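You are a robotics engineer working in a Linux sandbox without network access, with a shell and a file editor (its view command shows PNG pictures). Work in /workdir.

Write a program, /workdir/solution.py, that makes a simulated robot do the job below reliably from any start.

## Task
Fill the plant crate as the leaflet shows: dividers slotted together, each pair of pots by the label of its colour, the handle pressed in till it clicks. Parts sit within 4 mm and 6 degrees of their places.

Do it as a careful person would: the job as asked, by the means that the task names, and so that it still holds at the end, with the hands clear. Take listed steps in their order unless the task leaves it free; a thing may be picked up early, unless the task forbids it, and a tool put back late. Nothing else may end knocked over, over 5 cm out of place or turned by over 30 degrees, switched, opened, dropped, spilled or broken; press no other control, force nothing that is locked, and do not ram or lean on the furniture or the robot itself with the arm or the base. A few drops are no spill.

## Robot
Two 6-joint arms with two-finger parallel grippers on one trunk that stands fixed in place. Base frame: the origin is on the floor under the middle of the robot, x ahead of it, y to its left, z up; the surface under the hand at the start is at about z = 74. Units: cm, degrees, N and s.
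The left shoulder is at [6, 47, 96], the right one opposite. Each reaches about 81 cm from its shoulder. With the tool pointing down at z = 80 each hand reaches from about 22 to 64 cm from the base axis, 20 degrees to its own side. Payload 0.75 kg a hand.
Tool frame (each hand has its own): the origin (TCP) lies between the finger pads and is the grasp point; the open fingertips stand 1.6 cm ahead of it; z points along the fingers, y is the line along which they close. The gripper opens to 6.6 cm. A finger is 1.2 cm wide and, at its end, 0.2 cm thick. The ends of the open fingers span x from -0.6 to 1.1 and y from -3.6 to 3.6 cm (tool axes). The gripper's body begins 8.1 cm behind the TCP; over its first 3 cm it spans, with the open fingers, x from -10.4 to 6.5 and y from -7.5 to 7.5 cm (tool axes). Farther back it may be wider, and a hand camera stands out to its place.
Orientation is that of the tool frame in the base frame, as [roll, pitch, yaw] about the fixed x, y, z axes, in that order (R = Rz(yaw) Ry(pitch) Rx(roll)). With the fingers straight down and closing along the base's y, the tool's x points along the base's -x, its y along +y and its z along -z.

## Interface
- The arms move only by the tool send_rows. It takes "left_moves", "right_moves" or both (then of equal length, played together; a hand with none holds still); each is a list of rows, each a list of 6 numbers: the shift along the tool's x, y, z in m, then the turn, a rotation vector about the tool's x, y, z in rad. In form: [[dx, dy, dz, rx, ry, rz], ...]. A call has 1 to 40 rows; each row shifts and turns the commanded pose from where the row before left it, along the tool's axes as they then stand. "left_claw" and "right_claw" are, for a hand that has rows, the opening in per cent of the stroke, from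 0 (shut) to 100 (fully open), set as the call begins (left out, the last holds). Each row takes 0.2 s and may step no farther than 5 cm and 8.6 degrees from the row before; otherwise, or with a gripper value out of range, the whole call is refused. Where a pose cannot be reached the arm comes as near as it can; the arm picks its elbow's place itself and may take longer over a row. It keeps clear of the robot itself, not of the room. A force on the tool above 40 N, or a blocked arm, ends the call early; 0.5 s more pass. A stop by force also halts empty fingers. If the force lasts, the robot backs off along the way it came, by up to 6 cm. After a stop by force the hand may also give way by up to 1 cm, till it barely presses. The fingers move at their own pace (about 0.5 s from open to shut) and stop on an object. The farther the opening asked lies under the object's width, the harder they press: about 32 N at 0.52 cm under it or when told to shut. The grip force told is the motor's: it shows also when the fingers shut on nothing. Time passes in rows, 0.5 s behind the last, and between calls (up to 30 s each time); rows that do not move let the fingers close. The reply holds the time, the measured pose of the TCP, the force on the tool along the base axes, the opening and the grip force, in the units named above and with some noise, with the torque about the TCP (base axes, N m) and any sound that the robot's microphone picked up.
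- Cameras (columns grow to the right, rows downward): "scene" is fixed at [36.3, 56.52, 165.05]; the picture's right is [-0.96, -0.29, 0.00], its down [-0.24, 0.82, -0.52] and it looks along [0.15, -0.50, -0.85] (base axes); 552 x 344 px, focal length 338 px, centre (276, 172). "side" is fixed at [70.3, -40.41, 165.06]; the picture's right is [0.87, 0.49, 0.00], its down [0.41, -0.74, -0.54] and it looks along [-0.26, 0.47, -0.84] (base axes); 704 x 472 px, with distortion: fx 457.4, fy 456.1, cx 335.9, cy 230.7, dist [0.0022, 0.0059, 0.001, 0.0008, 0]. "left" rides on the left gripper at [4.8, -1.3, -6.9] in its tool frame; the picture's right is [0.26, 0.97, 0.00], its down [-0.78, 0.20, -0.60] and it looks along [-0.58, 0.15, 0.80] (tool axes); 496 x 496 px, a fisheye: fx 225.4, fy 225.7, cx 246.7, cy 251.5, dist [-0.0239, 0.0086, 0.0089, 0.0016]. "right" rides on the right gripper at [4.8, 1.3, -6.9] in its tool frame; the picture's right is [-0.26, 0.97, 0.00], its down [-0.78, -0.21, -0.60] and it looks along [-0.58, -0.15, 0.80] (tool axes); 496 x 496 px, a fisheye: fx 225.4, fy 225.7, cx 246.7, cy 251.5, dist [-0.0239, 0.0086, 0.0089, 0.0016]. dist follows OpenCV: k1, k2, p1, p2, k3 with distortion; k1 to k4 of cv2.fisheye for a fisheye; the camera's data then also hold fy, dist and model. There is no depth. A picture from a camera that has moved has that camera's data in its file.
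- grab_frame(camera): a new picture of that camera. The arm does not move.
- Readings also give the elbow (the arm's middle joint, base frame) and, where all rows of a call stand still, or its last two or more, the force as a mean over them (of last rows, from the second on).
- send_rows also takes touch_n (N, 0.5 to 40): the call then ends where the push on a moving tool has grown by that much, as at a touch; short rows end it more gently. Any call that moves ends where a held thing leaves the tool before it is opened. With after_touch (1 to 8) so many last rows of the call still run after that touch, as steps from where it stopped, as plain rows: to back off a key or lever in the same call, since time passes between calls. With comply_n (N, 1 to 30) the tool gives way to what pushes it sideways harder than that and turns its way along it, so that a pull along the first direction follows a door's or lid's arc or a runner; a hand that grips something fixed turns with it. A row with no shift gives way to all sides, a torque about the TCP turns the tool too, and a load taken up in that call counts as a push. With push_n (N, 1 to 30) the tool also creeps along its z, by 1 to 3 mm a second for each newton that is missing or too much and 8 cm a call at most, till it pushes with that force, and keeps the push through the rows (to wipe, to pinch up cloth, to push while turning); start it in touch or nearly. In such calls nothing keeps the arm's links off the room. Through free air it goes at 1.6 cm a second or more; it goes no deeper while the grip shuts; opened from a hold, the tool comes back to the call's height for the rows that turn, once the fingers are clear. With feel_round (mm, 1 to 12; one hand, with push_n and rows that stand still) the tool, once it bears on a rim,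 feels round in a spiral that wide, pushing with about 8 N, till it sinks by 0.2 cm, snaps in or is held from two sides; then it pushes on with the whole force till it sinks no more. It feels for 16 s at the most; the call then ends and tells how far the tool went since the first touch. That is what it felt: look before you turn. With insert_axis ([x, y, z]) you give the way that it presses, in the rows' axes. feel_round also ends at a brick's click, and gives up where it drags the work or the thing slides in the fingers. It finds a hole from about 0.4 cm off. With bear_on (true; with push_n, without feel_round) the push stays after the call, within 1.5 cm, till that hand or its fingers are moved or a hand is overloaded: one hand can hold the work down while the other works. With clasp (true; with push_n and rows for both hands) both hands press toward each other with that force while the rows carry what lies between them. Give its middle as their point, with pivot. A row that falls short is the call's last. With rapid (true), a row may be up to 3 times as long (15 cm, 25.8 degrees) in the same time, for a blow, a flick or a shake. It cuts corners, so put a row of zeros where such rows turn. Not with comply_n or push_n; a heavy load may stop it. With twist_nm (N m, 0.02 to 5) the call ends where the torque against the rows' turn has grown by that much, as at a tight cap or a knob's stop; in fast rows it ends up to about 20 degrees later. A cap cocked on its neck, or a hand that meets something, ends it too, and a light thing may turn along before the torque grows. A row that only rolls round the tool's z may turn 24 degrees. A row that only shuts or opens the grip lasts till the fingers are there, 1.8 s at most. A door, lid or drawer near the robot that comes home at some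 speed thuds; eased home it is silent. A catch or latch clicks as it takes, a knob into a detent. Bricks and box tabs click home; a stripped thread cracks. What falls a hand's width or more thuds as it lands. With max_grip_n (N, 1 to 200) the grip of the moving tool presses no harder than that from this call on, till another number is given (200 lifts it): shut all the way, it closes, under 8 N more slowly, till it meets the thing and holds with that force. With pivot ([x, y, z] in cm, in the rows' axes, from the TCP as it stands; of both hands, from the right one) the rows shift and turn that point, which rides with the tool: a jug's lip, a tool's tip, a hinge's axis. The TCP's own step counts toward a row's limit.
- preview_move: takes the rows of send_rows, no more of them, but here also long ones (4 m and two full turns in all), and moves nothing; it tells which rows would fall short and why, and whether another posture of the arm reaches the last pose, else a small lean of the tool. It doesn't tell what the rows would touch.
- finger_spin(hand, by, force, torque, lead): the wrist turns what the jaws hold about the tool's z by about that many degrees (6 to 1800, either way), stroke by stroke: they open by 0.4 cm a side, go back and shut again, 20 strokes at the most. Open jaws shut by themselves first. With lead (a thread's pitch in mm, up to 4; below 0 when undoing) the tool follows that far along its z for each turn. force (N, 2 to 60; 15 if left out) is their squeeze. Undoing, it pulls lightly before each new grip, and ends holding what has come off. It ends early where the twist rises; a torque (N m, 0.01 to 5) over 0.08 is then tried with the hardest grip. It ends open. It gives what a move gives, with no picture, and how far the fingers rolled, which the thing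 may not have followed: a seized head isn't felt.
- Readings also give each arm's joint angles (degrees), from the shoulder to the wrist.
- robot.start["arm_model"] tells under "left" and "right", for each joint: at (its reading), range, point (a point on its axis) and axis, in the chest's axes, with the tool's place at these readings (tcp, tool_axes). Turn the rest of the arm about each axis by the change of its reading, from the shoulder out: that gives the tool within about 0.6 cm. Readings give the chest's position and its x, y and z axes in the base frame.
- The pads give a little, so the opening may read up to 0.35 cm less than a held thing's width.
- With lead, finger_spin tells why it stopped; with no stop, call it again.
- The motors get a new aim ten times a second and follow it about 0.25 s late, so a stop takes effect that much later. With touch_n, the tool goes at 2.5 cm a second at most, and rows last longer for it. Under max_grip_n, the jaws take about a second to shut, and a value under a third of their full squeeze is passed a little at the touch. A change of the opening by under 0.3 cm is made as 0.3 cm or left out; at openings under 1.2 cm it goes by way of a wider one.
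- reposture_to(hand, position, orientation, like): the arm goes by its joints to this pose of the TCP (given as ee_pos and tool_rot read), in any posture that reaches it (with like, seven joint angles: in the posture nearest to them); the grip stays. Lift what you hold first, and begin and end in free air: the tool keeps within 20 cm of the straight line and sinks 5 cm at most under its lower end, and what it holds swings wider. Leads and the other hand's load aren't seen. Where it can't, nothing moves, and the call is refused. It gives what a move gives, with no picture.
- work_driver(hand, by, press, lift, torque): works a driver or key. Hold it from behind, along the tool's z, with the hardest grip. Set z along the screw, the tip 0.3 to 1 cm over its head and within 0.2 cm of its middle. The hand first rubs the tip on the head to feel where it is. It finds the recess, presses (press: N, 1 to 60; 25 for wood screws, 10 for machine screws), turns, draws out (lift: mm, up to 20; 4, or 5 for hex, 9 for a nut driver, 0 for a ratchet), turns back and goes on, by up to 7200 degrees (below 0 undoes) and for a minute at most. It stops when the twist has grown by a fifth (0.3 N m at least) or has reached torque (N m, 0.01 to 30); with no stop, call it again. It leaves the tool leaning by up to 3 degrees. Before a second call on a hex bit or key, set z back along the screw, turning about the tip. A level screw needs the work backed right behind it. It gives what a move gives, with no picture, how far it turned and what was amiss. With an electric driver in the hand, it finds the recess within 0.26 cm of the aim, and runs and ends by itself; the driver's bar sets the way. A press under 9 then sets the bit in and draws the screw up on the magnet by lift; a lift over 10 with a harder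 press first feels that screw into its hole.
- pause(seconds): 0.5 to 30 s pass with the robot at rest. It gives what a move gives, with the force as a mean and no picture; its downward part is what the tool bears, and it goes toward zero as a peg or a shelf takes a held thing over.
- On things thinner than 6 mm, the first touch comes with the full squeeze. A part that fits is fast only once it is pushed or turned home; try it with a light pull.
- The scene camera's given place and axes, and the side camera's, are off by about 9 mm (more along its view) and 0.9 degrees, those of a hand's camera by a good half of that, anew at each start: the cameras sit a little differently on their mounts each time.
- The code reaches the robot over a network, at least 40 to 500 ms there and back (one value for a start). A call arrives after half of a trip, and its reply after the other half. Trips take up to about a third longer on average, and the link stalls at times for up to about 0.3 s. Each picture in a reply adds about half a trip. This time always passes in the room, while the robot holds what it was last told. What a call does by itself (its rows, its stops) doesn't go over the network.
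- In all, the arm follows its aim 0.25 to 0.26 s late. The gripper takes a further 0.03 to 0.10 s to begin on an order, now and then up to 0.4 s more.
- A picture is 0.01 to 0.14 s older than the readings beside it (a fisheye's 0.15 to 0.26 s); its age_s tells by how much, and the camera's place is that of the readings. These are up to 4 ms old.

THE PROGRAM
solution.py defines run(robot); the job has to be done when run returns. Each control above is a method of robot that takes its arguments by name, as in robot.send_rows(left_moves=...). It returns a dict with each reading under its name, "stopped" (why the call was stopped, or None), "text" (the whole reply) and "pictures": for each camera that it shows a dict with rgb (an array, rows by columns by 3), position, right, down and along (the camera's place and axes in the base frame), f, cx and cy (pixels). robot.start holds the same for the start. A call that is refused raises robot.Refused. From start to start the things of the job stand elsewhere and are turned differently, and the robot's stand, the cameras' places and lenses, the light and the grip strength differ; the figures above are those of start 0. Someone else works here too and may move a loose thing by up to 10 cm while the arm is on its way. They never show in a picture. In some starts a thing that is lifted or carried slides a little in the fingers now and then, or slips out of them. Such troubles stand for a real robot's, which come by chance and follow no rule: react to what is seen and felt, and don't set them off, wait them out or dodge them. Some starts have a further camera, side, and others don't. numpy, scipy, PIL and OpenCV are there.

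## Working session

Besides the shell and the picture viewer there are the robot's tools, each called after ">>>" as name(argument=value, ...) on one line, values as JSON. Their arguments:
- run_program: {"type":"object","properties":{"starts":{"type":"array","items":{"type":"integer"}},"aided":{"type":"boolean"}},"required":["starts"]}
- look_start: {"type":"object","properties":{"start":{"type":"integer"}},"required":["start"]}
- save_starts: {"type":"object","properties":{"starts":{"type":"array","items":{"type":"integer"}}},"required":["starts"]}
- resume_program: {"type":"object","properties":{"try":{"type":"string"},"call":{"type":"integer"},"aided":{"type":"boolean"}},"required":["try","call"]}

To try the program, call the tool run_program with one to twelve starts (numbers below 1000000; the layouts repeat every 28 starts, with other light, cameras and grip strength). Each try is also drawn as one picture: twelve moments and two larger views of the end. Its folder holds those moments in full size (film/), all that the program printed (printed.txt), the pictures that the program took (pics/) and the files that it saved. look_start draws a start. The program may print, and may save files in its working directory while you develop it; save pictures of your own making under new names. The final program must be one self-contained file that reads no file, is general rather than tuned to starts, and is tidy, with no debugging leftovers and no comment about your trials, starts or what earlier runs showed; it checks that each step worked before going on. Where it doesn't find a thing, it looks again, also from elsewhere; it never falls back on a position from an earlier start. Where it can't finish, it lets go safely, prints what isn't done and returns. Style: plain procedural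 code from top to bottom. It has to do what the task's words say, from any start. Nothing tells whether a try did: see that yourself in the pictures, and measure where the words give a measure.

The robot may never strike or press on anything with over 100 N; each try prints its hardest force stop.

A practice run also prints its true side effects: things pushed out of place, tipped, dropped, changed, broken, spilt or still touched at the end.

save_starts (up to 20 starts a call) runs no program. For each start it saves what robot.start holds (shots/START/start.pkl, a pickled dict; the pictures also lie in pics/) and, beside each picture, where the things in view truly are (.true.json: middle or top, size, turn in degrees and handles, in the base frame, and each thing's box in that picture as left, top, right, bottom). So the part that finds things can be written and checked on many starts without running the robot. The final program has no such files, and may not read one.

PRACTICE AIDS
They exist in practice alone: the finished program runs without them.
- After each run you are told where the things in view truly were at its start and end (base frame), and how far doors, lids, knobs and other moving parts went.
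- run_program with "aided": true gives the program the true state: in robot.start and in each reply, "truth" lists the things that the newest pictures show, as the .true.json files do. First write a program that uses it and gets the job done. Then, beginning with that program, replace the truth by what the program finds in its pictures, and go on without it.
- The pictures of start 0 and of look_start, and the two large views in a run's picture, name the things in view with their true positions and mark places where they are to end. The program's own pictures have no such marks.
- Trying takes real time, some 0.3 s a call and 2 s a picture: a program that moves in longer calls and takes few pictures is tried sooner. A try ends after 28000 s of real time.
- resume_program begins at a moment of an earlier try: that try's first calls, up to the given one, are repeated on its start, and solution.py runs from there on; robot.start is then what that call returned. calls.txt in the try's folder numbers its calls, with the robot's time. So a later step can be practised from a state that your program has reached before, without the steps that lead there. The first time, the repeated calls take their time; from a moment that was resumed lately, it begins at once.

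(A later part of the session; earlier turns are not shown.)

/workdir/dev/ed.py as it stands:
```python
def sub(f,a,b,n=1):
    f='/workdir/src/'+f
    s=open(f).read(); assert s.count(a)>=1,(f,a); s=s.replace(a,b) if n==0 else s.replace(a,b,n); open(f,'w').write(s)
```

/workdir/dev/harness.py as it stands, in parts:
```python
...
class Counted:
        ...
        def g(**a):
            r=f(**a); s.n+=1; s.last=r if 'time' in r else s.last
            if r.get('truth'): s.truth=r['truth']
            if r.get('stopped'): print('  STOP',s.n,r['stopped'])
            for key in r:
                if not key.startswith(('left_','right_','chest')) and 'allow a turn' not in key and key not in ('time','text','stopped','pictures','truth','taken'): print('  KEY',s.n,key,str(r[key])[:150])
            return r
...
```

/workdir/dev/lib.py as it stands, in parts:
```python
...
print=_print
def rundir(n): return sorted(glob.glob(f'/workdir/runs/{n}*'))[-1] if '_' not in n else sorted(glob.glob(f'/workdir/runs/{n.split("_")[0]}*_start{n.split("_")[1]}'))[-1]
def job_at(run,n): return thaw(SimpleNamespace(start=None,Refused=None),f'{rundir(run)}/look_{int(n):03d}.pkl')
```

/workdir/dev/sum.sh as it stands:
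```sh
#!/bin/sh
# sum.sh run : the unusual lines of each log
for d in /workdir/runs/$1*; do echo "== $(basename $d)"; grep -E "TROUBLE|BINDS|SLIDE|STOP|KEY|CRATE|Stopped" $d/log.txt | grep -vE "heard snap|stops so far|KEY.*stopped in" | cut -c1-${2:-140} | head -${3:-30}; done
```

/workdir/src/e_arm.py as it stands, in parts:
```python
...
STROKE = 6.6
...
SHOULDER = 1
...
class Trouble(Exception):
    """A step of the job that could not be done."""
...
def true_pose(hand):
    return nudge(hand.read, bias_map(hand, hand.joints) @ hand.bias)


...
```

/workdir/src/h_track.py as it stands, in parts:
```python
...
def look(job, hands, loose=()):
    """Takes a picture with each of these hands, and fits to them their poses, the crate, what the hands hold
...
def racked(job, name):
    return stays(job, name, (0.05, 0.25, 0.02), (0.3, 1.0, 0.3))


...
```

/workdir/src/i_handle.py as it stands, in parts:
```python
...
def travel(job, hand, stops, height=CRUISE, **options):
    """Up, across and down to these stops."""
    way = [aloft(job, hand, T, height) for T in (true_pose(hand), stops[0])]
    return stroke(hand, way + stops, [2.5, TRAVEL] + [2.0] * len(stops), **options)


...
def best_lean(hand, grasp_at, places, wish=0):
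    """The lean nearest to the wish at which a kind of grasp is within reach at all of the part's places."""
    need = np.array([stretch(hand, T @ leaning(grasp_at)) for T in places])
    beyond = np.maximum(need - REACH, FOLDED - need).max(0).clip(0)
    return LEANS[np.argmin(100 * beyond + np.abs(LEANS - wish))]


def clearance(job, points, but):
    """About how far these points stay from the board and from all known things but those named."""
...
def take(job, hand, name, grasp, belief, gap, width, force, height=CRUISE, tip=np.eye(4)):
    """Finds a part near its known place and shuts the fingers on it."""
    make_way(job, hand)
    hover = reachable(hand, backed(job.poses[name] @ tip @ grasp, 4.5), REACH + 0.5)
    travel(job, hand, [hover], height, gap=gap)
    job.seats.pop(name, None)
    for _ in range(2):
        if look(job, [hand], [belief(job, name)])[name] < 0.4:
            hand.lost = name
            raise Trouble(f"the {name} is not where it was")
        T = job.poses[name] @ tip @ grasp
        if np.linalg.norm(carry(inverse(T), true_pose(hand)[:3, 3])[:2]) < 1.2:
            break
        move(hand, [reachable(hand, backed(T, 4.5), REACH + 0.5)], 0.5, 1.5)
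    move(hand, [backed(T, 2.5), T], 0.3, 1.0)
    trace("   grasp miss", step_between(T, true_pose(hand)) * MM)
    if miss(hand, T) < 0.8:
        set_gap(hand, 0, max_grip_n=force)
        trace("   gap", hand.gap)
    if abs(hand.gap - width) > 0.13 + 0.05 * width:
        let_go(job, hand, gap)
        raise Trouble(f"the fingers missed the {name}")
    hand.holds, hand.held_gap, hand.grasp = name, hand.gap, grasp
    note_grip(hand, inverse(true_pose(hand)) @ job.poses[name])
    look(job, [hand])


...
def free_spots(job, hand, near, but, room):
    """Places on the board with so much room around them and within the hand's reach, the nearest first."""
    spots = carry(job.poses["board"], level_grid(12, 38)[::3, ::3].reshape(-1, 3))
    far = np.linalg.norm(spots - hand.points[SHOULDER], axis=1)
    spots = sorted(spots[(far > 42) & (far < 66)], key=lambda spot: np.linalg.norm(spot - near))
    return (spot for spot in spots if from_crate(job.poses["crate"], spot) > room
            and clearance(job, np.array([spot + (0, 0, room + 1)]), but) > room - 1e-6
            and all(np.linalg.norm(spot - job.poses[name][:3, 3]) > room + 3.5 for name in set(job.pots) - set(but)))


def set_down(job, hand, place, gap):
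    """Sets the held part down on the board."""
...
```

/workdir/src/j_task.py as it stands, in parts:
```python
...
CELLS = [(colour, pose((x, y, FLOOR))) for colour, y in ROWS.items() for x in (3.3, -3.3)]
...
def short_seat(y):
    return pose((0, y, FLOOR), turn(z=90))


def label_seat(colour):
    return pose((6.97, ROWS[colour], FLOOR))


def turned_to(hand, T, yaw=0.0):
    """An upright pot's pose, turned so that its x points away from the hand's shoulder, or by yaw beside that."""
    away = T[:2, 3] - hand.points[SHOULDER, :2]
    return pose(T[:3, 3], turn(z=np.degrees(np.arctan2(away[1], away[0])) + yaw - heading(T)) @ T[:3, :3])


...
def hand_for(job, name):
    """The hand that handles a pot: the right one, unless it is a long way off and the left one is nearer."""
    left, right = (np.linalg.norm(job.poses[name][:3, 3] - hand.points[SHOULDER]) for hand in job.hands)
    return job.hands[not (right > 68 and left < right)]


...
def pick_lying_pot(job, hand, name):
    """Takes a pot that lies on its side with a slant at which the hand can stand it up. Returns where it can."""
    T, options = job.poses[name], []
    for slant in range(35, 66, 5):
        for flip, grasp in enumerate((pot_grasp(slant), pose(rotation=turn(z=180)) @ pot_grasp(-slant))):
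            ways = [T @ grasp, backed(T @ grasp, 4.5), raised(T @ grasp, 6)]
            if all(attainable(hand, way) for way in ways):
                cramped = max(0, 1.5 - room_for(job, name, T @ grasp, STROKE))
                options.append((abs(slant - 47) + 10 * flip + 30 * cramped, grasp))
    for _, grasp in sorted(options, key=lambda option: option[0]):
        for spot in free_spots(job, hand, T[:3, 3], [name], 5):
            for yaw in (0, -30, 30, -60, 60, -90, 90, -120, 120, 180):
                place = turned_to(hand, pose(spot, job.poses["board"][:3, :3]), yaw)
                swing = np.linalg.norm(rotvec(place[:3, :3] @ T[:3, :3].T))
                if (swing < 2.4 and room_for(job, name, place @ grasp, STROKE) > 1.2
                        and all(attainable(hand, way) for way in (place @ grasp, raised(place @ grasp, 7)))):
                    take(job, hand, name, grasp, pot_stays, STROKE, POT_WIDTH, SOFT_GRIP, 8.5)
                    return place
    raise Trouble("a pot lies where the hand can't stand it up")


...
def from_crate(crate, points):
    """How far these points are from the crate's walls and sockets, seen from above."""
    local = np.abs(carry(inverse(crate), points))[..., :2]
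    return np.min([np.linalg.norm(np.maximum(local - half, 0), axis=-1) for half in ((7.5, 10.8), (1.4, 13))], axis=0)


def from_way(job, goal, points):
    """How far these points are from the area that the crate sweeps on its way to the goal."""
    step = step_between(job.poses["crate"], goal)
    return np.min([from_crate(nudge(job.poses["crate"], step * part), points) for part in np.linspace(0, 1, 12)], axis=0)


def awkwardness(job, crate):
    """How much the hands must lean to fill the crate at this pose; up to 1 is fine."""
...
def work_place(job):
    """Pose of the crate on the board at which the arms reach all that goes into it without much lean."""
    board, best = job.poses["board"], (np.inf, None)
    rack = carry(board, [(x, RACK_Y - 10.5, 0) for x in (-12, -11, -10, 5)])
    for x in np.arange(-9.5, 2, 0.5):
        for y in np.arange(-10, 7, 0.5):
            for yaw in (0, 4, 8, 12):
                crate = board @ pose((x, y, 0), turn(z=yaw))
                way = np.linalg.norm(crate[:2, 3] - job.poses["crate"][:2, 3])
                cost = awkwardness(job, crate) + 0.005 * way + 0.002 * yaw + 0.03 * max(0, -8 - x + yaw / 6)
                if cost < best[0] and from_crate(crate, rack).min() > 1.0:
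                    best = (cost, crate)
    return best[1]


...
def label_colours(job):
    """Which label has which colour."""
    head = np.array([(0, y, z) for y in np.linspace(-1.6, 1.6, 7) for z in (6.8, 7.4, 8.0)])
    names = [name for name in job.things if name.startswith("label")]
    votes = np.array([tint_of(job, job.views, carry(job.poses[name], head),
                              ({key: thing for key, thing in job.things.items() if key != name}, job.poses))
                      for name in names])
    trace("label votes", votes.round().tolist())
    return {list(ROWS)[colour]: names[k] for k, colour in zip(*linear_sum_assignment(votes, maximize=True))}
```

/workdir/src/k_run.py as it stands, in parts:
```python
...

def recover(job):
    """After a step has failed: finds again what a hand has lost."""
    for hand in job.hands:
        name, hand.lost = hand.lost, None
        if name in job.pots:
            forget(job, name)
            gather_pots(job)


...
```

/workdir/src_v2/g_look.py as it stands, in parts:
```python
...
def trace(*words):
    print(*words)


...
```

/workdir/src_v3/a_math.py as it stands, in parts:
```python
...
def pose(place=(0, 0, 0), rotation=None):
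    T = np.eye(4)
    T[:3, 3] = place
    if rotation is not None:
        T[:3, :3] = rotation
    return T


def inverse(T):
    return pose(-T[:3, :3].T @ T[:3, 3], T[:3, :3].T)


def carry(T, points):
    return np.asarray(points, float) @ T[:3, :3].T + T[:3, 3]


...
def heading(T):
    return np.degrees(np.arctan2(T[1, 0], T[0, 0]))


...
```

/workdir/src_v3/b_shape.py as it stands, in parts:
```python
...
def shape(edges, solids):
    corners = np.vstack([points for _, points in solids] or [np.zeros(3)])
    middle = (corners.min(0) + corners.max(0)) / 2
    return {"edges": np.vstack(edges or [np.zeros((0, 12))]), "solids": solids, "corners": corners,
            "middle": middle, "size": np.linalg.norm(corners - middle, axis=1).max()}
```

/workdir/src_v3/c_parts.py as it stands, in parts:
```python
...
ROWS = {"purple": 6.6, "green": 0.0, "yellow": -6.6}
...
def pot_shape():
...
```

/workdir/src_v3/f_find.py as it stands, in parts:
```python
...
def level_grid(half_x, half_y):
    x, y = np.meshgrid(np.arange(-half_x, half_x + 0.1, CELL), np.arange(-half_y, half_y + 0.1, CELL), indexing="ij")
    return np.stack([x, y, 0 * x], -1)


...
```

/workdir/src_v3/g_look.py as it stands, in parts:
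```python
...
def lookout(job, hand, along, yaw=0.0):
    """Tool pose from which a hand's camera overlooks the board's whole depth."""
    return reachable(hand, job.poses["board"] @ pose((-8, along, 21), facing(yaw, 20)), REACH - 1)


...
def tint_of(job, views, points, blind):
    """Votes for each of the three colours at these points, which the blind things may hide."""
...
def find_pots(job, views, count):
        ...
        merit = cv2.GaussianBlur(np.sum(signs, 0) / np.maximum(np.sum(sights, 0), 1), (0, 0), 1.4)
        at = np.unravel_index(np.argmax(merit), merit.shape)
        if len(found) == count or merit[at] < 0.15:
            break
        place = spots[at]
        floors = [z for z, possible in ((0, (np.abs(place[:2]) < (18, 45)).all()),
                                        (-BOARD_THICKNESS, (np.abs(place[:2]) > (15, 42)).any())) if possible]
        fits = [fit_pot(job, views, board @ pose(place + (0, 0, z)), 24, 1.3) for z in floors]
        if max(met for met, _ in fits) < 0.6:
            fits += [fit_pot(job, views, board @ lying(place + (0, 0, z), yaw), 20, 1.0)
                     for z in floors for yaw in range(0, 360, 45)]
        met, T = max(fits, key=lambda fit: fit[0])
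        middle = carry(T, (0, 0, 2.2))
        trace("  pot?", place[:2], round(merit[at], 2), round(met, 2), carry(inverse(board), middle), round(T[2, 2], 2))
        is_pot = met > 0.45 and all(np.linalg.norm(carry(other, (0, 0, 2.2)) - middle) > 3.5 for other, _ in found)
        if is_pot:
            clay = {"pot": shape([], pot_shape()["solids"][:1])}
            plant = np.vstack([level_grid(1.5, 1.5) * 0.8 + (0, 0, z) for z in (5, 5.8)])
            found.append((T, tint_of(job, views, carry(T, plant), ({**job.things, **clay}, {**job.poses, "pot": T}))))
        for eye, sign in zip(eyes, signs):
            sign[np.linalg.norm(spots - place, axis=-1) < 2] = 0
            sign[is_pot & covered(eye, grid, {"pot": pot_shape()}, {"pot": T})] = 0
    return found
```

```bash
cd /workdir/dev; python3 - <<'E'
from ed import sub
f='g_look.py'
sub(f,'''        if max(met for met, _ in fits) < 0.6:''','''        if max(met for met, _ in fits) < 0.65:''')
sub(f,'''        is_pot = met > 0.45 and all(np.linalg.norm(carry(other, (0, 0, 2.2)) - middle) > 3.5 for other, _ in found)
        if is_pot:
            clay = {"pot": shape([], pot_shape()["solids"][:1])}
            plant = np.vstack([level_grid(1.5, 1.5) * 0.8 + (0, 0, z) for z in (5, 5.8)])
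            found.append((T, tint_of(job, views, carry(T, plant), ({**job.things, **clay}, {**job.poses, "pot": T}))))
''','''        others = [other for other, _ in found] + [job.poses[name] for name in job.pots]
        is_pot = met > 0.58 and all(np.linalg.norm(carry(other, (0, 0, 2.2)) - middle) > 3.5 for other in others)
        clay = {"pot": shape([], pot_shape()["solids"][:1])}
        plant = np.vstack([level_grid(1.5, 1.5) * 0.8 + (0, 0, z) for z in (5, 5.8)])
        votes = tint_of(job, views, carry(T, plant), ({**job.things, **clay}, {**job.poses, "pot": T}))
        if is_pot and votes.max() > 10:
            found.append((T, votes))
''')
f='i_handle.py'
sub(f,'''    """Places on the board with so much room around them and within the hand's reach, the nearest first."""
    spots = carry(job.poses["board"], level_grid(12, 38)[::3, ::3].reshape(-1, 3))
    far = np.linalg.norm(spots - hand.points[SHOULDER], axis=1)
    spots = sorted(spots[(far > 42) & (far < 66)], key=lambda spot: np.linalg.norm(spot - near))
    return (spot for spot in spots if from_crate(job.poses["crate"], spot) > room
            and clearance(job, np.array([spot + (0, 0, room + 1)]), but) > room - 1e-6
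''','''    """Places on the board, clear of the rack, with so much room and within the hand's reach; the nearest first."""
    spots = carry(job.poses["board"], level_grid(12, 25.5)[::3, ::3].reshape(-1, 3) - (0, 13, 0))
    far = np.linalg.norm(spots - hand.points[SHOULDER], axis=1)
    spots = sorted(spots[(far > 42) & (far < 68)], key=lambda spot: np.linalg.norm(spot - near))
    return (spot for spot in spots if from_crate(job.poses["crate"], spot) > room
''')
f='j_task.py'
sub(f,'right > 68 and','right > 71.5 and')
sub(f,'''    raise Trouble("a pot lies where''','''    hand.lost = name
    raise Trouble("a pot lies where''')
sub(f,'''                if cost < best[0] and from_crate(crate, rack).min() > 1.0:
                    best = (cost, crate)
''','''                if cost < best[0] and from_crate(crate, rack).min() > 1.0:
                    cost += toil[from_way(job, crate, pots) < 4].sum()
                    best = min(best, (cost, crate), key=lambda option: option[0])
''')
sub(f,'''    for x in np.arange(-9.5, 2, 0.5):''','''    pots = np.array([job.poses[name][:3, 3] for name in job.pots])
    toil = np.array([0.4 if hand_for(job, name) is job.hands[0] else 0.04 for name in job.pots])
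    for x in np.arange(-9.5, 2, 0.5):''')
sub(f,'''    """Which label has which colour."""
    head = np.array([(0, y, z) for y in np.linspace(-1.6, 1.6, 7) for z in (6.8, 7.4, 8.0)])
    names = [name for name in job.things if name.startswith("label")]
    votes = np.array([tint_of(job, job.views, carry(job.poses[name], head),
                              ({key: thing for key, thing in job.things.items() if key != name}, job.poses))
                      for name in names])
    trace("label votes", votes.round().tolist())
    return {list(ROWS)[colour]: names[k] for k, colour in zip(*linear_sum_assignment(votes, maximize=True))}
''','''    """Which label has which colour; two have to be seen clearly."""
    head = np.array([(0, y, z) for y in np.linspace(-1.6, 1.6, 7) for z in (6.8, 7.4, 8.0)])
    names, votes, left = [name for name in job.things if name.startswith("label")], 0, job.hands[0]
    for along, yaw in ((27, 0), (33, -20), (24, 20), (30, 0)):
        votes = votes + np.array([tint_of(job, job.views, carry(job.poses[name], head),
                                          ({key: job.things[key] for key in job.things if key != name}, job.poses))
                                  for name in names])
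        trace("label votes", votes.round().tolist())
        rows, colours = linear_sum_assignment(votes, maximize=True)
        if np.median(votes[rows, colours]) > 8:
            return {list(ROWS)[colour]: name for name, colour in zip(names, colours)}
        travel(job, left, [lookout(job, left, along, yaw) @ pose((6, 0, 0))])
        look(job, [left], [racked(job, name) for name in names])
    raise Trouble("the labels' colours can't be told")
''')
f='k_run.py'
sub(f,'''    for hand in job.hands:
        name, hand.lost = hand.lost, None
        if name in job.pots:
''','''    for hand in job.hands:
        if hand.holds in job.pots:
            put_aside(job, hand)
        name, hand.lost = hand.lost, None
        if name in job.pots:
''')
sub(f,'''def recover(job):
    """After a step has failed: finds again what a hand has lost."""''','''def put_aside(job, hand):
    """Sets the held pot down on the nearest free spot."""
    name = hand.holds
    spot = next(free_spots(job, hand, true_pose(hand)[:3, 3], [name], 5))
    set_down(job, hand, turned_to(hand, pose(spot, job.poses["board"][:3, :3])), STROKE)
    hand.lost = name


def recover(job):
    """After a step has failed: frees a hand of its pot, and finds again what a hand has lost."""''')
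E
cd ..; ./mk.sh; cd dev; python3 - <<'E'
from lib import *
for run in ('031_4','031_12','028_26','028_14','028_21','031_7','031_5','031_2'):
    f=sorted(glob.glob(rundir(run)+'/look_*.pkl')); job=[j for j in (job_at(run,g[-7:-4]) for g in f[:4]) if len(j.pots)==6][0]
    t0=time.time(); g=work_place(job); left,right=job.hands
    print(run,(inverse(job.poses['board'])@g)[:2,3],round(heading(inverse(job.poses['board'])@g)),round(awkwardness(job,g),2),best_lean(left,short_grasp,[g@short_seat(-3.3)]),best_lean(left,label_grasp,[g@label_seat('yellow')]),best_lean(right,pot_grasp,[turned_to(right,g@CELLS[0][1])]), [round(float(from_way(job,g,job.poses[n][:3,3])),1) for n in job.pots],round(time.time()-t0,1))
E
```

```text
031_4 [-9.  4.] 8 1.17 39 40 21 [15.8, 21.8, 29.4, 1.9, 15.9, 28.6] 0.6
031_12 [-3.5 -8.5] 8 0.6 0 21 19 [9.7, 17.9, 1.2, 6.7, 4.6, 17.4] 0.9
028_26 [-9.5 -3. ] 0 0.62 0 22 20 [23.7, 0.0, 15.2, 8.3, 28.4, 21.1] 0.8
028_14 [-8.5  2. ] 4 0.6 0 22 20 [26.6, 11.9, 16.4, 6.3, 18.7, 31.5] 0.8
028_21 [-5.   1.5] 0 0.6 0 21 19 [1.4, 24.5, 20.0, 0.0, 20.2, 20.9] 0.8
031_7 [-4.5 -3.5] 0 0.6 0 21 19 [15.8, 24.1, 1.8, 14.0, 5.7, 14.0] 0.6
031_5 [-9.5  1.5] 8 0.87 8 30 27 [24.5, 25.1, 0.0, 0.3, 14.6, 20.4] 0.6
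031_2 [-9. -3.] 4 0.6 0 22 20 [6.5, 26.7, 12.7, 0.0, 26.6, 18.7] 0.5
```

>>> run_program(starts=[7,4,6,8,9,10,11,13,15,16], aided=true)

```text
start 7: the program ran to its end; ended at 533 s after 319 calls; force stops 0; side effects: none; picture: runs/032_start7/film.png
truly, at the start (base frame, cm): short divider middle [39.5, 33.3, 76.8], turned -90.0 degrees; short divider middle [43.5, 33.3, 76.8], turned -90.0 degrees; long divider middle [47.5, 33.3, 76.8], turned -90.0 degrees; potted purple pup middle [51.7, -32.7, 78.3], turned -151.0 degrees; potted purple pup middle [38.2, -27.4, 78.3], turned -177.0 degrees; purple label middle [31.5, 25.8, 79.8], turned -90.0 degrees; potted green pup middle [33.1, 15.1, 78.3], turned -13.0 degrees; potted green pup middle [52.5, -21.7, 78.3], turned -96.0 degrees; green label middle [31.5, 40.8, 79.8], turned -90.0 degrees; potted yellow pup middle [29.7, -23.8, 78.3], turned -144.0 degrees; potted yellow pup middle [42.0, -16.7, 78.3], turned 25.0 degrees; yellow label middle [31.5, 33.3, 79.8], turned -90.0 degrees; crate handle middle [55.3, 33.3, 82.4], turned -90.0 degrees; blue potting board middle [42.5, 4.8, 76.1], turned -90.0 degrees; plant crate middle [47.0, 4.8, 77.1], turned -90.0 degrees
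truly, at the end (base frame, cm): short divider middle [37.8, -0.8, 77.1], turned 1.0 degrees; short divider middle [37.7, 5.9, 77.1], turned 1.0 degrees; long divider middle [37.7, 2.5, 77.1], turned -89.0 degrees; potted purple pup middle [41.1, 9.3, 78.9], turned -111.0 degrees; potted purple pup middle [34.4, 9.2, 78.9], turned -145.0 degrees; purple label middle [44.6, 9.1, 80.1], turned -89.0 degrees; potted green pup middle [41.1, 2.7, 78.9], turned -25.0 degrees; potted green pup middle [34.6, 2.7, 78.9], turned -64.0 degrees; green label middle [44.8, 2.6, 80.1], turned -89.0 degrees; potted yellow pup middle [34.7, -4.0, 78.9], turned -131.0 degrees; potted yellow pup middle [41.2, -4.0, 78.9], turned 37.0 degrees; yellow label middle [44.8, -4.0, 80.1], turned -89.0 degrees; crate handle middle [37.8, 2.5, 83.6], turned -89.0 degrees; plant crate middle [37.8, 2.5, 77.1], turned -89.0 degrees; blue potting board middle [42.5, 4.8, 76.1], turned -90.0 degrees; crate leaflet middle [76.9, 12.8, 87.3], turned -103.0 degrees

start 4: the program crashed; ended at 393 s after 223 calls; force stops 0; side effects: none; picture: runs/032_start4/film.png
truly, at the start (base frame, cm): short divider middle [49.5, 23.3, 76.8], turned -90.0 degrees; short divider middle [53.5, 23.3, 76.8], turned -90.0 degrees; long divider middle [57.5, 23.3, 76.8], turned -90.0 degrees; potted purple pup middle [66.6, -37.1, 78.3], turned 29.0 degrees; potted purple pup middle [52.2, -47.4, 78.3], turned 117.0 degrees; purple label middle [41.5, 15.8, 79.8], turned -90.0 degrees; potted green pup middle [45.2, -31.4, 78.3], turned 143.0 degrees; potted green pup middle [57.4, -39.9, 78.3], turned -84.0 degrees; green label middle [41.5, 30.8, 79.8], turned -90.0 degrees; potted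 yellow pup middle [43.0, -16.2, 78.3], turned -81.0 degrees; potted yellow pup middle [45.0, -44.7, 78.3], turned -83.0 degrees; yellow label middle [41.5, 23.3, 79.8], turned -90.0 degrees; crate handle middle [65.3, 23.3, 82.4], turned -90.0 degrees; blue potting board middle [52.5, -5.2, 76.1], turned -90.0 degrees; plant crate middle [57.0, -5.2, 77.1], turned -90.0 degrees
truly, at the end (base frame, cm): short divider middle [43.7, -3.5, 77.1], turned 8.0 degrees; short divider middle [42.7, 3.1, 77.1], turned 8.0 degrees; long divider middle [43.2, -0.2, 77.1], turned -82.0 degrees; potted purple pup middle [97.4, -25.5, 76.2], turned 120.0 degrees; potted purple pup middle [45.4, 6.9, 78.9], turned 171.0 degrees; purple label middle [41.5, 15.8, 79.8], turned -90.0 degrees; potted green pup middle [39.2, 6.0, 78.9], turned -180.0 degrees; potted green pup middle [46.6, 0.2, 78.9], turned -45.0 degrees; green label middle [41.5, 30.8, 79.8], turned -90.0 degrees; potted yellow pup middle [40.1, -0.7, 78.9], turned -66.0 degrees; potted yellow pup middle [47.5, -6.3, 78.9], turned -40.0 degrees; yellow label middle [41.5, 23.3, 79.8], turned -90.0 degrees; crate handle middle [65.3, 23.3, 82.4], turned -90.0 degrees; plant crate middle [43.2, -0.2, 77.1], turned -82.0 degrees; blue potting board middle [52.5, -5.2, 76.1], turned -90.0 degrees; crate leaflet middle [87.1, 0.9, 87.3], turned -96.0 degrees
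Traceback (most recent call last):
  File "solution.py", line 1741, in run
    do_steps(job, 0)
    ~~~~~~~~^^^^^^^^
  File "solution.py", line 1758, in do_steps
    persist(job, *step)
    ~~~~~~~^^^^^^^^^^^^
  File "solution.py", line 1723, in persist
    return step(job, *details)
  File "solution.py", line 1423, in plant_pot
    name = pot_for(job, index)
  File "solution.py", line 1411, in pot_for
    return names[linear_sum_assignment(merit, maximize=True)[1][index]]
                 ~~~~~~~~~~~~~~~~~~~~~~~~~~~~~~~~~~~~~~~~~~~~~~^^^^^^^
IndexError: index 5 is out of bounds for axis 0 with size 5

start 6: the program crashed; ended at 407 s after 213 calls; force stops 0; side effects: none; picture: runs/032_start6/film.png
truly, at the start (base frame, cm): short divider middle [44.5, 33.3, 76.8], turned -90.0 degrees; short divider middle [48.5, 33.3, 76.8], turned -90.0 degrees; long divider middle [52.5, 33.3, 76.8], turned -90.0 degrees; potted purple pup middle [49.6, -29.3, 78.3], turned 1.0 degrees; potted purple pup middle [44.0, -37.1, 78.3], turned -140.0 degrees; purple label middle [36.5, 25.8, 79.8], turned -90.0 degrees; potted green pup middle [52.0, -15.1, 78.3], turned 25.0 degrees; potted green pup middle [60.1, -27.7, 78.3], turned 108.0 degrees; green label middle [36.5, 40.8, 79.8], turned -90.0 degrees; potted yellow pup middle [38.8, -19.9, 78.3], turned -54.0 degrees; potted yellow pup middle [31.7, -11.5, 78.3], turned 156.0 degrees; yellow label middle [36.5, 33.3, 79.8], turned -90.0 degrees; crate handle middle [60.3, 33.3, 82.4], turned -90.0 degrees; blue potting board middle [47.5, 4.8, 76.1], turned -90.0 degrees; plant crate middle [52.0, 4.8, 77.1], turned -90.0 degrees
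truly, at the end (base frame, cm): short divider middle [37.7, -0.2, 77.1], turned 0.0 degrees; short divider middle [37.7, 6.4, 77.1], turned 0.0 degrees; long divider middle [37.6, 3.0, 77.1], turned -90.0 degrees; potted purple pup middle [41.0, 9.7, 78.9], turned 37.0 degrees; potted purple pup middle [34.4, 9.7, 78.9], turned -91.0 degrees; purple label middle [36.5, 25.8, 79.8], turned -90.0 degrees; potted green pup middle [41.1, 3.2, 78.9], turned 45.0 degrees; potted green pup middle [34.4, 3.1, 78.9], turned 150.0 degrees; green label middle [36.5, 40.8, 79.8], turned -90.0 degrees; potted yellow pup middle [41.0, -3.5, 78.9], turned -11.0 degrees; potted yellow pup middle [48.6, -33.8, 77.5], turned 73.0 degrees; yellow label middle [36.5, 33.3, 79.8], turned -90.0 degrees; crate handle middle [60.3, 33.3, 82.4], turned -90.0 degrees; blue potting board middle [47.5, 4.8, 76.1], turned -90.0 degrees; plant crate middle [37.7, 3.0, 77.1], turned -90.0 degrees
Traceback (most recent call last):
  File "solution.py", line 1741, in run
    do_steps(job, 0)
    ~~~~~~~~^^^^^^^^
  File "solution.py", line 1758, in do_steps
    persist(job, *step)
    ~~~~~~~^^^^^^^^^^^^
  File "solution.py", line 1723, in persist
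    return step(job, *details)
  File "solution.py", line 1423, in plant_pot
    name = pot_for(job, index)
  File "solution.py", line 1411, in pot_for
    return names[linear_sum_assignment(merit, maximize=True)[1][index]]
                 ~~~~~~~~~~~~~~~~~~~~~~~~~~~~~~~~~~~~~~~~~~~~~~^^^^^^^
IndexError: index 5 is out of bounds for axis 0 with size 5

start 8: the program ran to its end; ended at 522 s after 327 calls; force stops 0; side effects: none; picture: runs/032_start8/film.png
truly, at the start (base frame, cm): short divider middle [44.5, 33.3, 76.8], turned -90.0 degrees; short divider middle [48.5, 33.3, 76.8], turned -90.0 degrees; long divider middle [52.5, 33.3, 76.8], turned -90.0 degrees; potted purple pup middle [54.8, -24.1, 78.3], turned -84.0 degrees; potted purple pup middle [31.7, -15.7, 78.3], turned -135.0 degrees; purple label middle [36.5, 25.8, 79.8], turned -90.0 degrees; potted green pup middle [37.7, -34.1, 78.3], turned 28.0 degrees; potted green pup middle [51.5, -32.2, 78.3], turned -90.0 degrees; green label middle [36.5, 40.8, 79.8], turned -90.0 degrees; potted yellow pup middle [39.6, -7.7, 78.3], turned 63.0 degrees; potted yellow pup middle [43.7, -25.2, 78.3], turned -52.0 degrees; yellow label middle [36.5, 33.3, 79.8], turned -90.0 degrees; crate handle middle [60.3, 33.3, 82.4], turned -90.0 degrees; plant crate middle [52.0, 4.8, 77.1], turned -90.0 degrees; blue potting board middle [47.5, 4.8, 76.1], turned -90.0 degrees
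truly, at the end (base frame, cm): short divider middle [38.6, -0.9, 77.1], turned 5.0 degrees; short divider middle [38.1, 5.7, 77.1], turned 5.0 degrees; long divider middle [38.4, 2.4, 77.1], turned -85.0 degrees; potted purple pup middle [34.6, 8.8, 78.9], turned -46.0 degrees; potted purple pup middle [41.1, 9.4, 78.9], turned -128.0 degrees; purple label middle [44.7, 9.6, 80.1], turned -85.0 degrees; potted green pup middle [35.3, 2.2, 78.9], turned 68.0 degrees; potted green pup middle [41.9, 2.9, 78.9], turned -53.0 degrees; green label middle [45.3, 3.0, 80.1], turned -85.0 degrees; potted yellow pup middle [42.4, -3.8, 78.9], turned 63.0 degrees; potted yellow pup middle [35.8, -4.3, 78.9], turned -26.0 degrees; yellow label middle [45.8, -3.6, 80.1], turned -85.0 degrees; crate handle middle [38.4, 2.4, 83.6], turned -85.0 degrees; plant crate middle [38.4, 2.4, 77.1], turned -85.0 degrees; blue potting board middle [47.5, 4.8, 76.1], turned -90.0 degrees

start 9: the program ran to its end; ended at 432 s after 209 calls; force stops 0; side effects: none; picture: runs/032_start9/film.png
truly, at the start (base frame, cm): short divider middle [39.5, 23.3, 76.8], turned -90.0 degrees; short divider middle [43.5, 23.3, 76.8], turned -90.0 degrees; long divider middle [47.5, 23.3, 76.8], turned -90.0 degrees; potted purple pup middle [47.0, -43.0, 78.3], turned 73.0 degrees; potted purple pup middle [38.9, -46.8, 78.3], turned -147.0 degrees; purple label middle [31.5, 15.8, 79.8], turned -90.0 degrees; potted green pup middle [28.3, -41.4, 78.3], turned -117.0 degrees; potted green pup middle [56.2, -37.9, 78.3], turned -117.0 degrees; green label middle [31.5, 30.8, 79.8], turned -90.0 degrees; potted yellow pup middle [28.9, -32.2, 78.3], turned -80.0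 degrees; potted yellow pup middle [33.7, 4.9, 78.3], turned -34.0 degrees; yellow label middle [31.5, 23.3, 79.8], turned -90.0 degrees; crate handle middle [55.3, 23.3, 82.4], turned -90.0 degrees; blue potting board middle [42.5, -5.2, 76.1], turned -90.0 degrees; plant crate middle [47.0, -5.2, 77.1], turned -90.0 degrees
truly, at the end (base frame, cm): short divider middle [37.4, -2.1, 77.1], turned 0.0 degrees; short divider middle [37.5, 4.5, 77.1], turned 0.0 degrees; long divider middle [37.4, 1.2, 77.1], turned -90.0 degrees; potted purple pup middle [40.7, 7.9, 78.9], turned 122.0 degrees; potted purple pup middle [34.2, 8.0, 78.9], turned -83.0 degrees; purple label middle [31.5, 15.8, 79.8], turned -90.0 degrees; potted green pup middle [40.5, 1.1, 78.9], turned -78.0 degrees; potted green pup middle [56.2, -37.9, 78.3], turned -117.0 degrees; green label middle [31.5, 30.8, 79.8], turned -90.0 degrees; potted yellow pup middle [28.9, -32.2, 78.3], turned -80.0 degrees; potted yellow pup middle [30.7, -18.4, 78.3], turned -47.0 degrees; yellow label middle [31.5, 23.3, 79.8], turned -90.0 degrees; crate handle middle [55.2, 23.3, 82.4], turned -90.0 degrees; plant crate middle [37.4, 1.2, 77.1], turned -90.0 degrees; blue potting board middle [42.5, -5.2, 76.1], turned -90.0 degrees; crate leaflet middle [79.5, -8.1, 87.3], turned -77.0 degrees
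Stopped, as the right hand has met something on its way. Not done: green pot, yellow pot, yellow pot, centring the pots, yellow label, green label, purple label, handle, pressing the handle home.

start 10: the program ran to its end; ended at 574 s after 328 calls; force stops 0; side effects: none; picture: runs/032_start10/film.png
truly, at the start (base frame, cm): short divider middle [49.5, 28.3, 76.8], turned -90.0 degrees; short divider middle [53.5, 28.3, 76.8], turned -90.0 degrees; long divider middle [57.5, 28.3, 76.8], turned -90.0 degrees; potted purple pup middle [66.0, -35.9, 78.3], turned 150.0 degrees; potted purple pup middle [40.0, -8.3, 78.3], turned 111.0 degrees; purple label middle [41.5, 20.8, 79.8], turned -90.0 degrees; potted green pup middle [48.0, -17.5, 78.3], turned -80.0 degrees; potted green pup middle [55.2, -31.3, 78.3], turned -29.0 degrees; green label middle [41.5, 35.8, 79.8], turned -90.0 degrees; potted yellow pup middle [37.8, -34.1, 78.3], turned -82.0 degrees; potted yellow pup middle [36.8, -24.7, 78.3], turned -27.0 degrees; yellow label middle [41.5, 28.3, 79.8], turned -90.0 degrees; crate handle middle [65.3, 28.3, 82.4], turned -90.0 degrees; blue potting board middle [52.5, -0.2, 76.1], turned -90.0 degrees; plant crate middle [57.0, -0.2, 77.1], turned -90.0 degrees
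truly, at the end (base frame, cm): short divider middle [43.8, -0.9, 77.1], turned 13.0 degrees; short divider middle [42.3, 5.5, 77.1], turned 13.0 degrees; long divider middle [43.1, 2.2, 77.1], turned -77.0 degrees; potted purple pup middle [38.4, 8.0, 78.9], turned -160.0 degrees; potted purple pup middle [44.9, 9.6, 78.9], turned 103.0 degrees; purple label middle [48.3, 10.3, 80.1], turned -77.0 degrees; potted green pup middle [46.4, 3.1, 78.9], turned -63.0 degrees; potted green pup middle [39.9, 1.6, 78.9], turned 10.0 degrees; green label middle [49.8, 3.9, 80.1], turned -77.0 degrees; potted yellow pup middle [48.0, -3.3, 78.9], turned -57.0 degrees; potted yellow pup middle [41.4, -4.8, 78.9], turned -13.0 degrees; yellow label middle [51.4, -2.5, 80.1], turned -77.0 degrees; crate handle middle [43.1, 2.3, 83.6], turned -77.0 degrees; plant crate middle [43.1, 2.3, 77.1], turned -77.0 degrees; blue potting board middle [52.5, -0.2, 76.1], turned -90.0 degrees

start 11: the program ran to its end; ended at 351 s after 177 calls; force stops 0; side effects: none; picture: runs/032_start11/film.png
truly, at the start (base frame, cm): short divider middle [44.5, 23.3, 76.8], turned -90.0 degrees; short divider middle [48.5, 23.3, 76.8], turned -90.0 degrees; long divider middle [52.5, 23.3, 76.8], turned -90.0 degrees; potted purple pup middle [55.8, -40.9, 78.3], turned 98.0 degrees; potted purple pup middle [33.5, -34.1, 78.3], turned 124.0 degrees; purple label middle [36.5, 15.8, 79.8], turned -90.0 degrees; potted green pup middle [33.3, -5.5, 78.3], turned 134.0 degrees; potted green pup middle [62.3, -33.9, 78.3], turned 50.0 degrees; green label middle [36.5, 30.8, 79.8], turned -90.0 degrees; potted yellow pup middle [36.9, -17.7, 78.3], turned -46.0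 degrees; potted yellow pup middle [55.2, -23.2, 78.3], turned -108.0 degrees; yellow label middle [36.5, 23.3, 79.8], turned -90.0 degrees; crate handle middle [60.3, 23.3, 82.4], turned -90.0 degrees; blue potting board middle [47.5, -5.2, 76.1], turned -90.0 degrees; plant crate middle [52.0, -5.2, 77.1], turned -90.0 degrees
truly, at the end (base frame, cm): short divider middle [43.3, -1.4, 77.1], turned 13.0 degrees; short divider middle [41.8, 5.0, 77.1], turned 13.0 degrees; long divider middle [42.5, 1.8, 77.1], turned -77.0 degrees; potted purple pup middle [55.7, -41.0, 78.3], turned 92.0 degrees; potted purple pup middle [44.2, 9.0, 78.6], turned -177.0 degrees; purple label middle [36.5, 15.8, 79.8], turned -90.0 degrees; potted green pup middle [62.3, -33.9, 78.3], turned 50.0 degrees; green label middle [36.5, 30.8, 79.8], turned -90.0 degrees; potted yellow pup middle [36.9, -17.7, 78.3], turned -46.0 degrees; potted yellow pup middle [55.2, -23.2, 78.3], turned -108.0 degrees; yellow label middle [36.5, 23.3, 79.8], turned -90.0 degrees; crate handle middle [60.3, 23.3, 82.4], turned -90.0 degrees; plant crate middle [42.6, 1.8, 77.1], turned -77.0 degrees; blue potting board middle [47.5, -5.2, 76.1], turned -90.0 degrees
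Stopped, as the fingers missed the pot 1. Not done: purple pot, purple pot, green pot, green pot, yellow pot, yellow pot, centring the pots, yellow label, green label, purple label, handle, pressing the handle home.

start 13: the program ran to its end; ended at 557 s after 341 calls; force stops 0; side effects: none; picture: runs/032_start13/film.png
truly, at the start (base frame, cm): short divider middle [44.5, 23.3, 76.8], turned -90.0 degrees; short divider middle [48.5, 23.3, 76.8], turned -90.0 degrees; long divider middle [52.5, 23.3, 76.8], turned -90.0 degrees; potted purple pup middle [60.1, -33.7, 78.3], turned -105.0 degrees; potted purple pup middle [46.0, -43.5, 78.3], turned 59.0 degrees; purple label middle [36.5, 15.8, 79.8], turned -90.0 degrees; potted green pup middle [33.9, -34.2, 78.3], turned 82.0 degrees; potted green pup middle [49.2, -33.2, 78.3], turned 51.0 degrees; green label middle [36.5, 30.8, 79.8], turned -90.0 degrees; potted yellow pup middle [42.6, -25.9, 78.3], turned 169.0 degrees; potted yellow pup middle [33.3, -2.2, 78.3], turned -97.0 degrees; yellow label middle [36.5, 23.3, 79.8], turned -90.0 degrees; crate handle middle [60.3, 23.3, 82.4], turned -90.0 degrees; blue potting board middle [47.5, -5.2, 76.1], turned -90.0 degrees; plant crate middle [52.0, -5.2, 77.1], turned -90.0 degrees
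truly, at the end (base frame, cm): short divider middle [42.5, -1.0, 77.1], turned 9.0 degrees; short divider middle [41.6, 5.5, 77.1], turned 8.0 degrees; long divider middle [42.1, 2.2, 77.1], turned -81.0 degrees; potted purple pup middle [44.3, 9.3, 78.9], turned -63.0 degrees; potted purple pup middle [37.8, 8.3, 78.9], turned 115.0 degrees; purple label middle [47.9, 9.8, 80.1], turned -81.0 degrees; potted green pup middle [38.8, 1.9, 78.9], turned 114.0 degrees; potted green pup middle [45.5, 2.7, 78.9], turned 85.0 degrees; green label middle [48.9, 3.3, 80.1], turned -82.0 degrees; potted yellow pup middle [39.8, -4.7, 78.9], turned -169.0 degrees; potted yellow pup middle [46.3, -3.7, 78.9], turned -107.0 degrees; yellow label middle [49.9, -3.2, 80.1], turned -81.0 degrees; crate handle middle [42.0, 2.3, 83.6], turned -81.0 degrees; plant crate middle [42.0, 2.3, 77.1], turned -82.0 degrees; blue potting board middle [47.5, -5.2, 76.1], turned -90.0 degrees; crate leaflet middle [76.2, -3.0, 87.3], turned -91.0 degrees

start 15: the program ran to its end; ended at 551 s after 336 calls; force stops 0; side effects: none; picture: runs/032_start15/film.png
truly, at the start (base frame, cm): short divider middle [39.5, 33.3, 76.8], turned -90.0 degrees; short divider middle [43.5, 33.3, 76.8], turned -90.0 degrees; long divider middle [47.5, 33.3, 76.8], turned -90.0 degrees; potted purple pup middle [48.3, -22.6, 78.3], turned 158.0 degrees; potted purple pup middle [29.2, -15.9, 78.3], turned -162.0 degrees; purple label middle [31.5, 25.8, 79.8], turned -90.0 degrees; potted green pup middle [35.8, -37.5, 78.3], turned 48.0 degrees; potted green pup middle [49.0, -30.8, 78.3], turned -52.0 degrees; green label middle [31.5, 40.8, 79.8], turned -90.0 degrees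; potted yellow pup middle [28.5, -23.6, 78.3], turned -69.0 degrees; potted yellow pup middle [51.9, -14.1, 78.3], turned -153.0 degrees; yellow label middle [31.5, 33.3, 79.8], turned -90.0 degrees; crate handle middle [55.3, 33.3, 82.4], turned -90.0 degrees; blue potting board middle [42.5, 4.8, 76.1], turned -90.0 degrees; plant crate middle [47.0, 4.8, 77.1], turned -90.0 degrees
truly, at the end (base frame, cm): short divider middle [37.8, -0.7, 77.1], turned 1.0 degrees; short divider middle [37.7, 5.9, 77.1], turned 1.0 degrees; long divider middle [37.7, 2.6, 77.1], turned -89.0 degrees; potted purple pup middle [34.5, 9.3, 78.9], turned -169.0 degrees; potted purple pup middle [41.0, 9.4, 78.9], turned -142.0 degrees; purple label middle [45.2, 10.0, 79.5], turned -88.0 degrees; potted green pup middle [41.1, 2.8, 78.9], turned 84.0 degrees; potted green pup middle [34.5, 2.5, 78.9], turned 4.0 degrees; green label middle [44.7, 2.7, 80.1], turned -89.0 degrees; potted yellow pup middle [41.1, -3.8, 78.9], turned -66.0 degrees; potted yellow pup middle [34.7, -3.9, 78.9], turned -132.0 degrees; yellow label middle [44.8, -3.8, 80.1], turned -89.0 degrees; crate handle middle [37.7, 2.6, 83.6], turned -89.0 degrees; plant crate middle [37.7, 2.6, 77.1], turned -89.0 degrees; blue potting board middle [42.5, 4.8, 76.1], turned -90.0 degrees; crate leaflet middle [77.9, 4.6, 87.3], turned -109.0 degrees

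start 16: the program ran to its end; ended at 293 s after 169 calls; force stops 0; side effects: none; picture: runs/032_start16/film.png
truly, at the start (base frame, cm): short divider middle [44.5, 38.3, 76.8], turned -90.0 degrees; short divider middle [48.5, 38.3, 76.8], turned -90.0 degrees; long divider middle [52.5, 38.3, 76.8], turned -90.0 degrees; potted purple pup middle [48.7, -15.5, 78.3], turned 34.0 degrees; potted purple pup middle [44.0, -31.7, 78.3], turned 94.0 degrees; purple label middle [36.5, 30.8, 79.8], turned -90.0 degrees; potted green pup middle [32.5, -30.0, 78.3], turned 55.0 degrees; potted green pup middle [58.4, -19.4, 78.3], turned -14.0 degrees; green label middle [36.5, 45.8, 79.8], turned -90.0 degrees; potted yellow pup middle [33.7, 13.7, 78.3], turned -60.0 degrees; potted yellow pup middle [39.1, -18.4, 78.3], turned -79.0 degrees; yellow label middle [36.5, 38.3, 79.8], turned -90.0 degrees; crate handle middle [60.3, 38.3, 82.4], turned -90.0 degrees; blue potting board middle [47.5, 9.8, 76.1], turned -90.0 degrees; plant crate middle [52.0, 9.8, 77.1], turned -90.0 degrees
truly, at the end (base frame, cm): short divider middle [38.2, -0.6, 77.1], turned 1.0 degrees; short divider middle [38.0, 6.0, 77.1], turned 1.0 degrees; long divider middle [38.1, 2.6, 77.1], turned -89.0 degrees; potted purple pup middle [34.9, 9.5, 78.9], turned 60.0 degrees; potted purple pup middle [41.4, 9.3, 78.9], turned 129.0 degrees; purple label middle [36.4, 30.8, 79.8], turned -90.0 degrees; potted green pup middle [32.5, -30.0, 78.3], turned 55.0 degrees; potted green pup middle [58.4, -19.4, 78.3], turned -14.0 degrees; green label middle [36.4, 45.8, 79.8], turned -90.0 degrees; potted yellow pup middle [58.1, -9.0, 78.3], turned -85.0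 degrees; potted yellow pup middle [39.1, -18.4, 78.3], turned -79.0 degrees; yellow label middle [36.4, 38.3, 79.8], turned -90.0 degrees; crate handle middle [60.2, 38.3, 82.4], turned -90.0 degrees; plant crate middle [38.1, 2.7, 77.1], turned -89.0 degrees; blue potting board middle [47.5, 9.8, 76.1], turned -90.0 degrees
Stopped, as the fingers missed the pot 3. Not done: purple pot, green pot, green pot, yellow pot, yellow pot, centring the pots, yellow label, green label, purple label, handle, pressing the handle home.
```

```bash
cd /workdir; dev/sum.sh 032 160 14
```

```text
== 032_start10
   SLIDE label 3 [-0.18 -0.58  0.23] [-0.1   2.62  0.04]
   SLIDE handle [ 0.42 -0.42 -1.88] [ 3.12 -2.25  0.49]
== 032_start11
   SLIDE second short divider [-0.07  1.23  1.65] [-0.1   4.54  0.09]
  KEY 113 right hand out of reach, approached as far as the arm can row 16 (row 16: joint 2 at its end (1 is at the shoulder); short by 2.4 cm and 2.0 degrees)
   SLIDE pot 6 [ 0.8  -0.15  3.62] [-0.02  0.15  0.  ]
  KEY 115 right hand out of reach, approached as far as the arm can row 2 (row 2: joint 2 at its end (1 is at the shoulder); short by 1.2 cm and 1.0 degrees)
  KEY 117 right hand out of reach, approached as far as the arm can row 2 (row 2: joint 2 at its end (1 is at the shoulder); short by 0.9 cm and 0.0 degrees)
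  KEY 119 right hand out of reach, approached as far as the arm can row 2 (row 2: joint 2 at its end (1 is at the shoulder); short by 0.4 cm and 0.0 degrees)
  KEY 121 right hand out of reach, approached as far as the arm can row 6 (row 6: joint 2 at its end (1 is at the shoulder); short by 1.0 cm and 1.0 degrees)
TROUBLE 124 the pot 6 is not to be seen in the crate
TROUBLE 142 not all six pots are to be seen
TROUBLE 150 the fingers missed the pot 1
TROUBLE 167 the fingers missed the pot 1
TROUBLE 175 the fingers missed the pot 1
Stopped, as the fingers missed the pot 1. Not done: purple pot, purple pot, green pot, green pot, yellow pot, yellow pot, centring the pots, yellow label, green
== 032_start13
   SLIDE long divider [-0.19  0.5  -0.29] [0.33 2.99 0.05]
TROUBLE 163 a pot stands off the middle of its cell
== 032_start15
   SLIDE first short divider [-0.2   1.03  1.05] [-0.21  3.81  0.07]
   SLIDE second short divider [-0.41  1.01 -0.17] [-0.1   4.45  0.24]
TROUBLE 102 the pot 2 is not where it was
TROUBLE 163 a pot stands off the middle of its cell
   SLIDE pot 4 [ 1.4  -0.29  3.4 ] [-0.   -0.45  0.  ]
   SLIDE label 1 [-0.16  0.31  4.29] [-0.3   0.48  0.03]
   SLIDE label 1 [-0.08 -1.36  3.16] [-0.23  0.76  0.01]
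   BINDS [-4.08 -4.25  6.14  0.07  1.08 -0.17]
== 032_start16
   SLIDE second short divider [-0.34  1.39  1.43] [-0.07  4.35  0.12]
  STOP 129 stopped in row 6 (right hand): the held thing left the tool; the commanded pose is now the measured one
TROUBLE 129 the right hand has met something on its way
TROUBLE 130 the pot 3 slipped out of the fingers
TROUBLE 138 the fingers missed the pot 3
TROUBLE 159 a pot stands off the middle of its cell
TROUBLE 167 the fingers missed the pot 3
Stopped, as the fingers missed the pot 3. Not done: purple pot, green pot, green pot, yellow pot, yellow pot, centring the pots, yellow label, green label, purp
== 032_start4
   SLIDE first short divider [-0.1   0.74 -0.66] [ 0.21 -2.7  -0.02]
   SLIDE first short divider [-0.09  0.42  0.87] [-0.04  3.09  0.  ]
  STOP 135 stopped in row 7 (right hand): the held thing left the tool; the commanded pose is now the measured one
TROUBLE 135 the pot 5 slipped out of the fingers
TROUBLE 137 the pot 5 is not where it was
TROUBLE 155 not all six pots are to be seen
== 032_start6
   SLIDE pot 6 [ 0.71 -0.05  2.79] [ 0.05 -0.3  -0.01]
  STOP 162 stopped in row 6 (right hand): the held thing left the tool; the commanded pose is now the measured one
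TROUBLE 162 the pot 3 slipped out of the fingers
TROUBLE 164 the pot 3 is not where it was
TROUBLE 195 the pot 6 is not where it was
TROUBLE 213 not all six pots are to be seen
== 032_start7
TROUBLE 158 a pot stands off the middle of its cell
   CRATE? 23 58 [-0.1   0.01 -0.    0.    0.    0.24]
== 032_start8
  STOP 147 stopped in row 5 (right hand): the held thing left the tool; the commanded pose is now the measured one
TROUBLE 147 the pot 5 slipped out of the fingers
== 032_start9
   SLIDE first short divider [-0.13  2.22  1.94] [0.04 7.18 0.28]
   SLIDE second short divider [-0.1   2.1   2.68] [-0.14  6.42  0.14]
   SLIDE second short divider [-0.29  1.27  0.38] [0.11 5.52 0.27]
  KEY 147 right hand out of reach, approached as far as the arm can row 17 (row 17: joint 2 at its end (1 is at the shoulder); short by 1.9 cm and 2.0 degrees)
  KEY 149 right hand out of reach, approached as far as the arm can row 2 (row 2: joint 2 at its end (1 is at the shoulder); short by 1.1 cm and 1.0 degrees)
  KEY 151 right hand out of reach, approached as far as the arm can row 3 (row 3: joint 2 at its end (1 is at the shoulder); short by 1.0 cm and 0.0 degrees)
  KEY 153 right hand out of reach, approached as far as the arm can row 2 (row 2: joint 2 at its end (1 is at the shoulder); short by 0.6 cm and 1.0 degrees)
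  KEY 155 right hand out of reach, approached as far as the arm can row 4 (row 4: the arm is stretched; short by 0.6 cm and 0.0 degrees)
TROUBLE 175 the fingers missed the pot 6
  KEY 192 right hand out of reach, approached as far as the arm can row 4 (row 4: the arm is stretched; short by 0.5 cm and 0.0 degrees)
TROUBLE 192 the fingers missed the pot 6
  STOP 196 stopped in row 15 (right hand): the arm was blocked; the commanded pose is now the measured one
TROUBLE 196 the right hand has met something on its way
  KEY 197 right hand out of reach, approached as far as the arm can row 1 (row 1: joint 3 at its end (1 is at the shoulder); short by 1.4 cm and 1.0 degrees)
```

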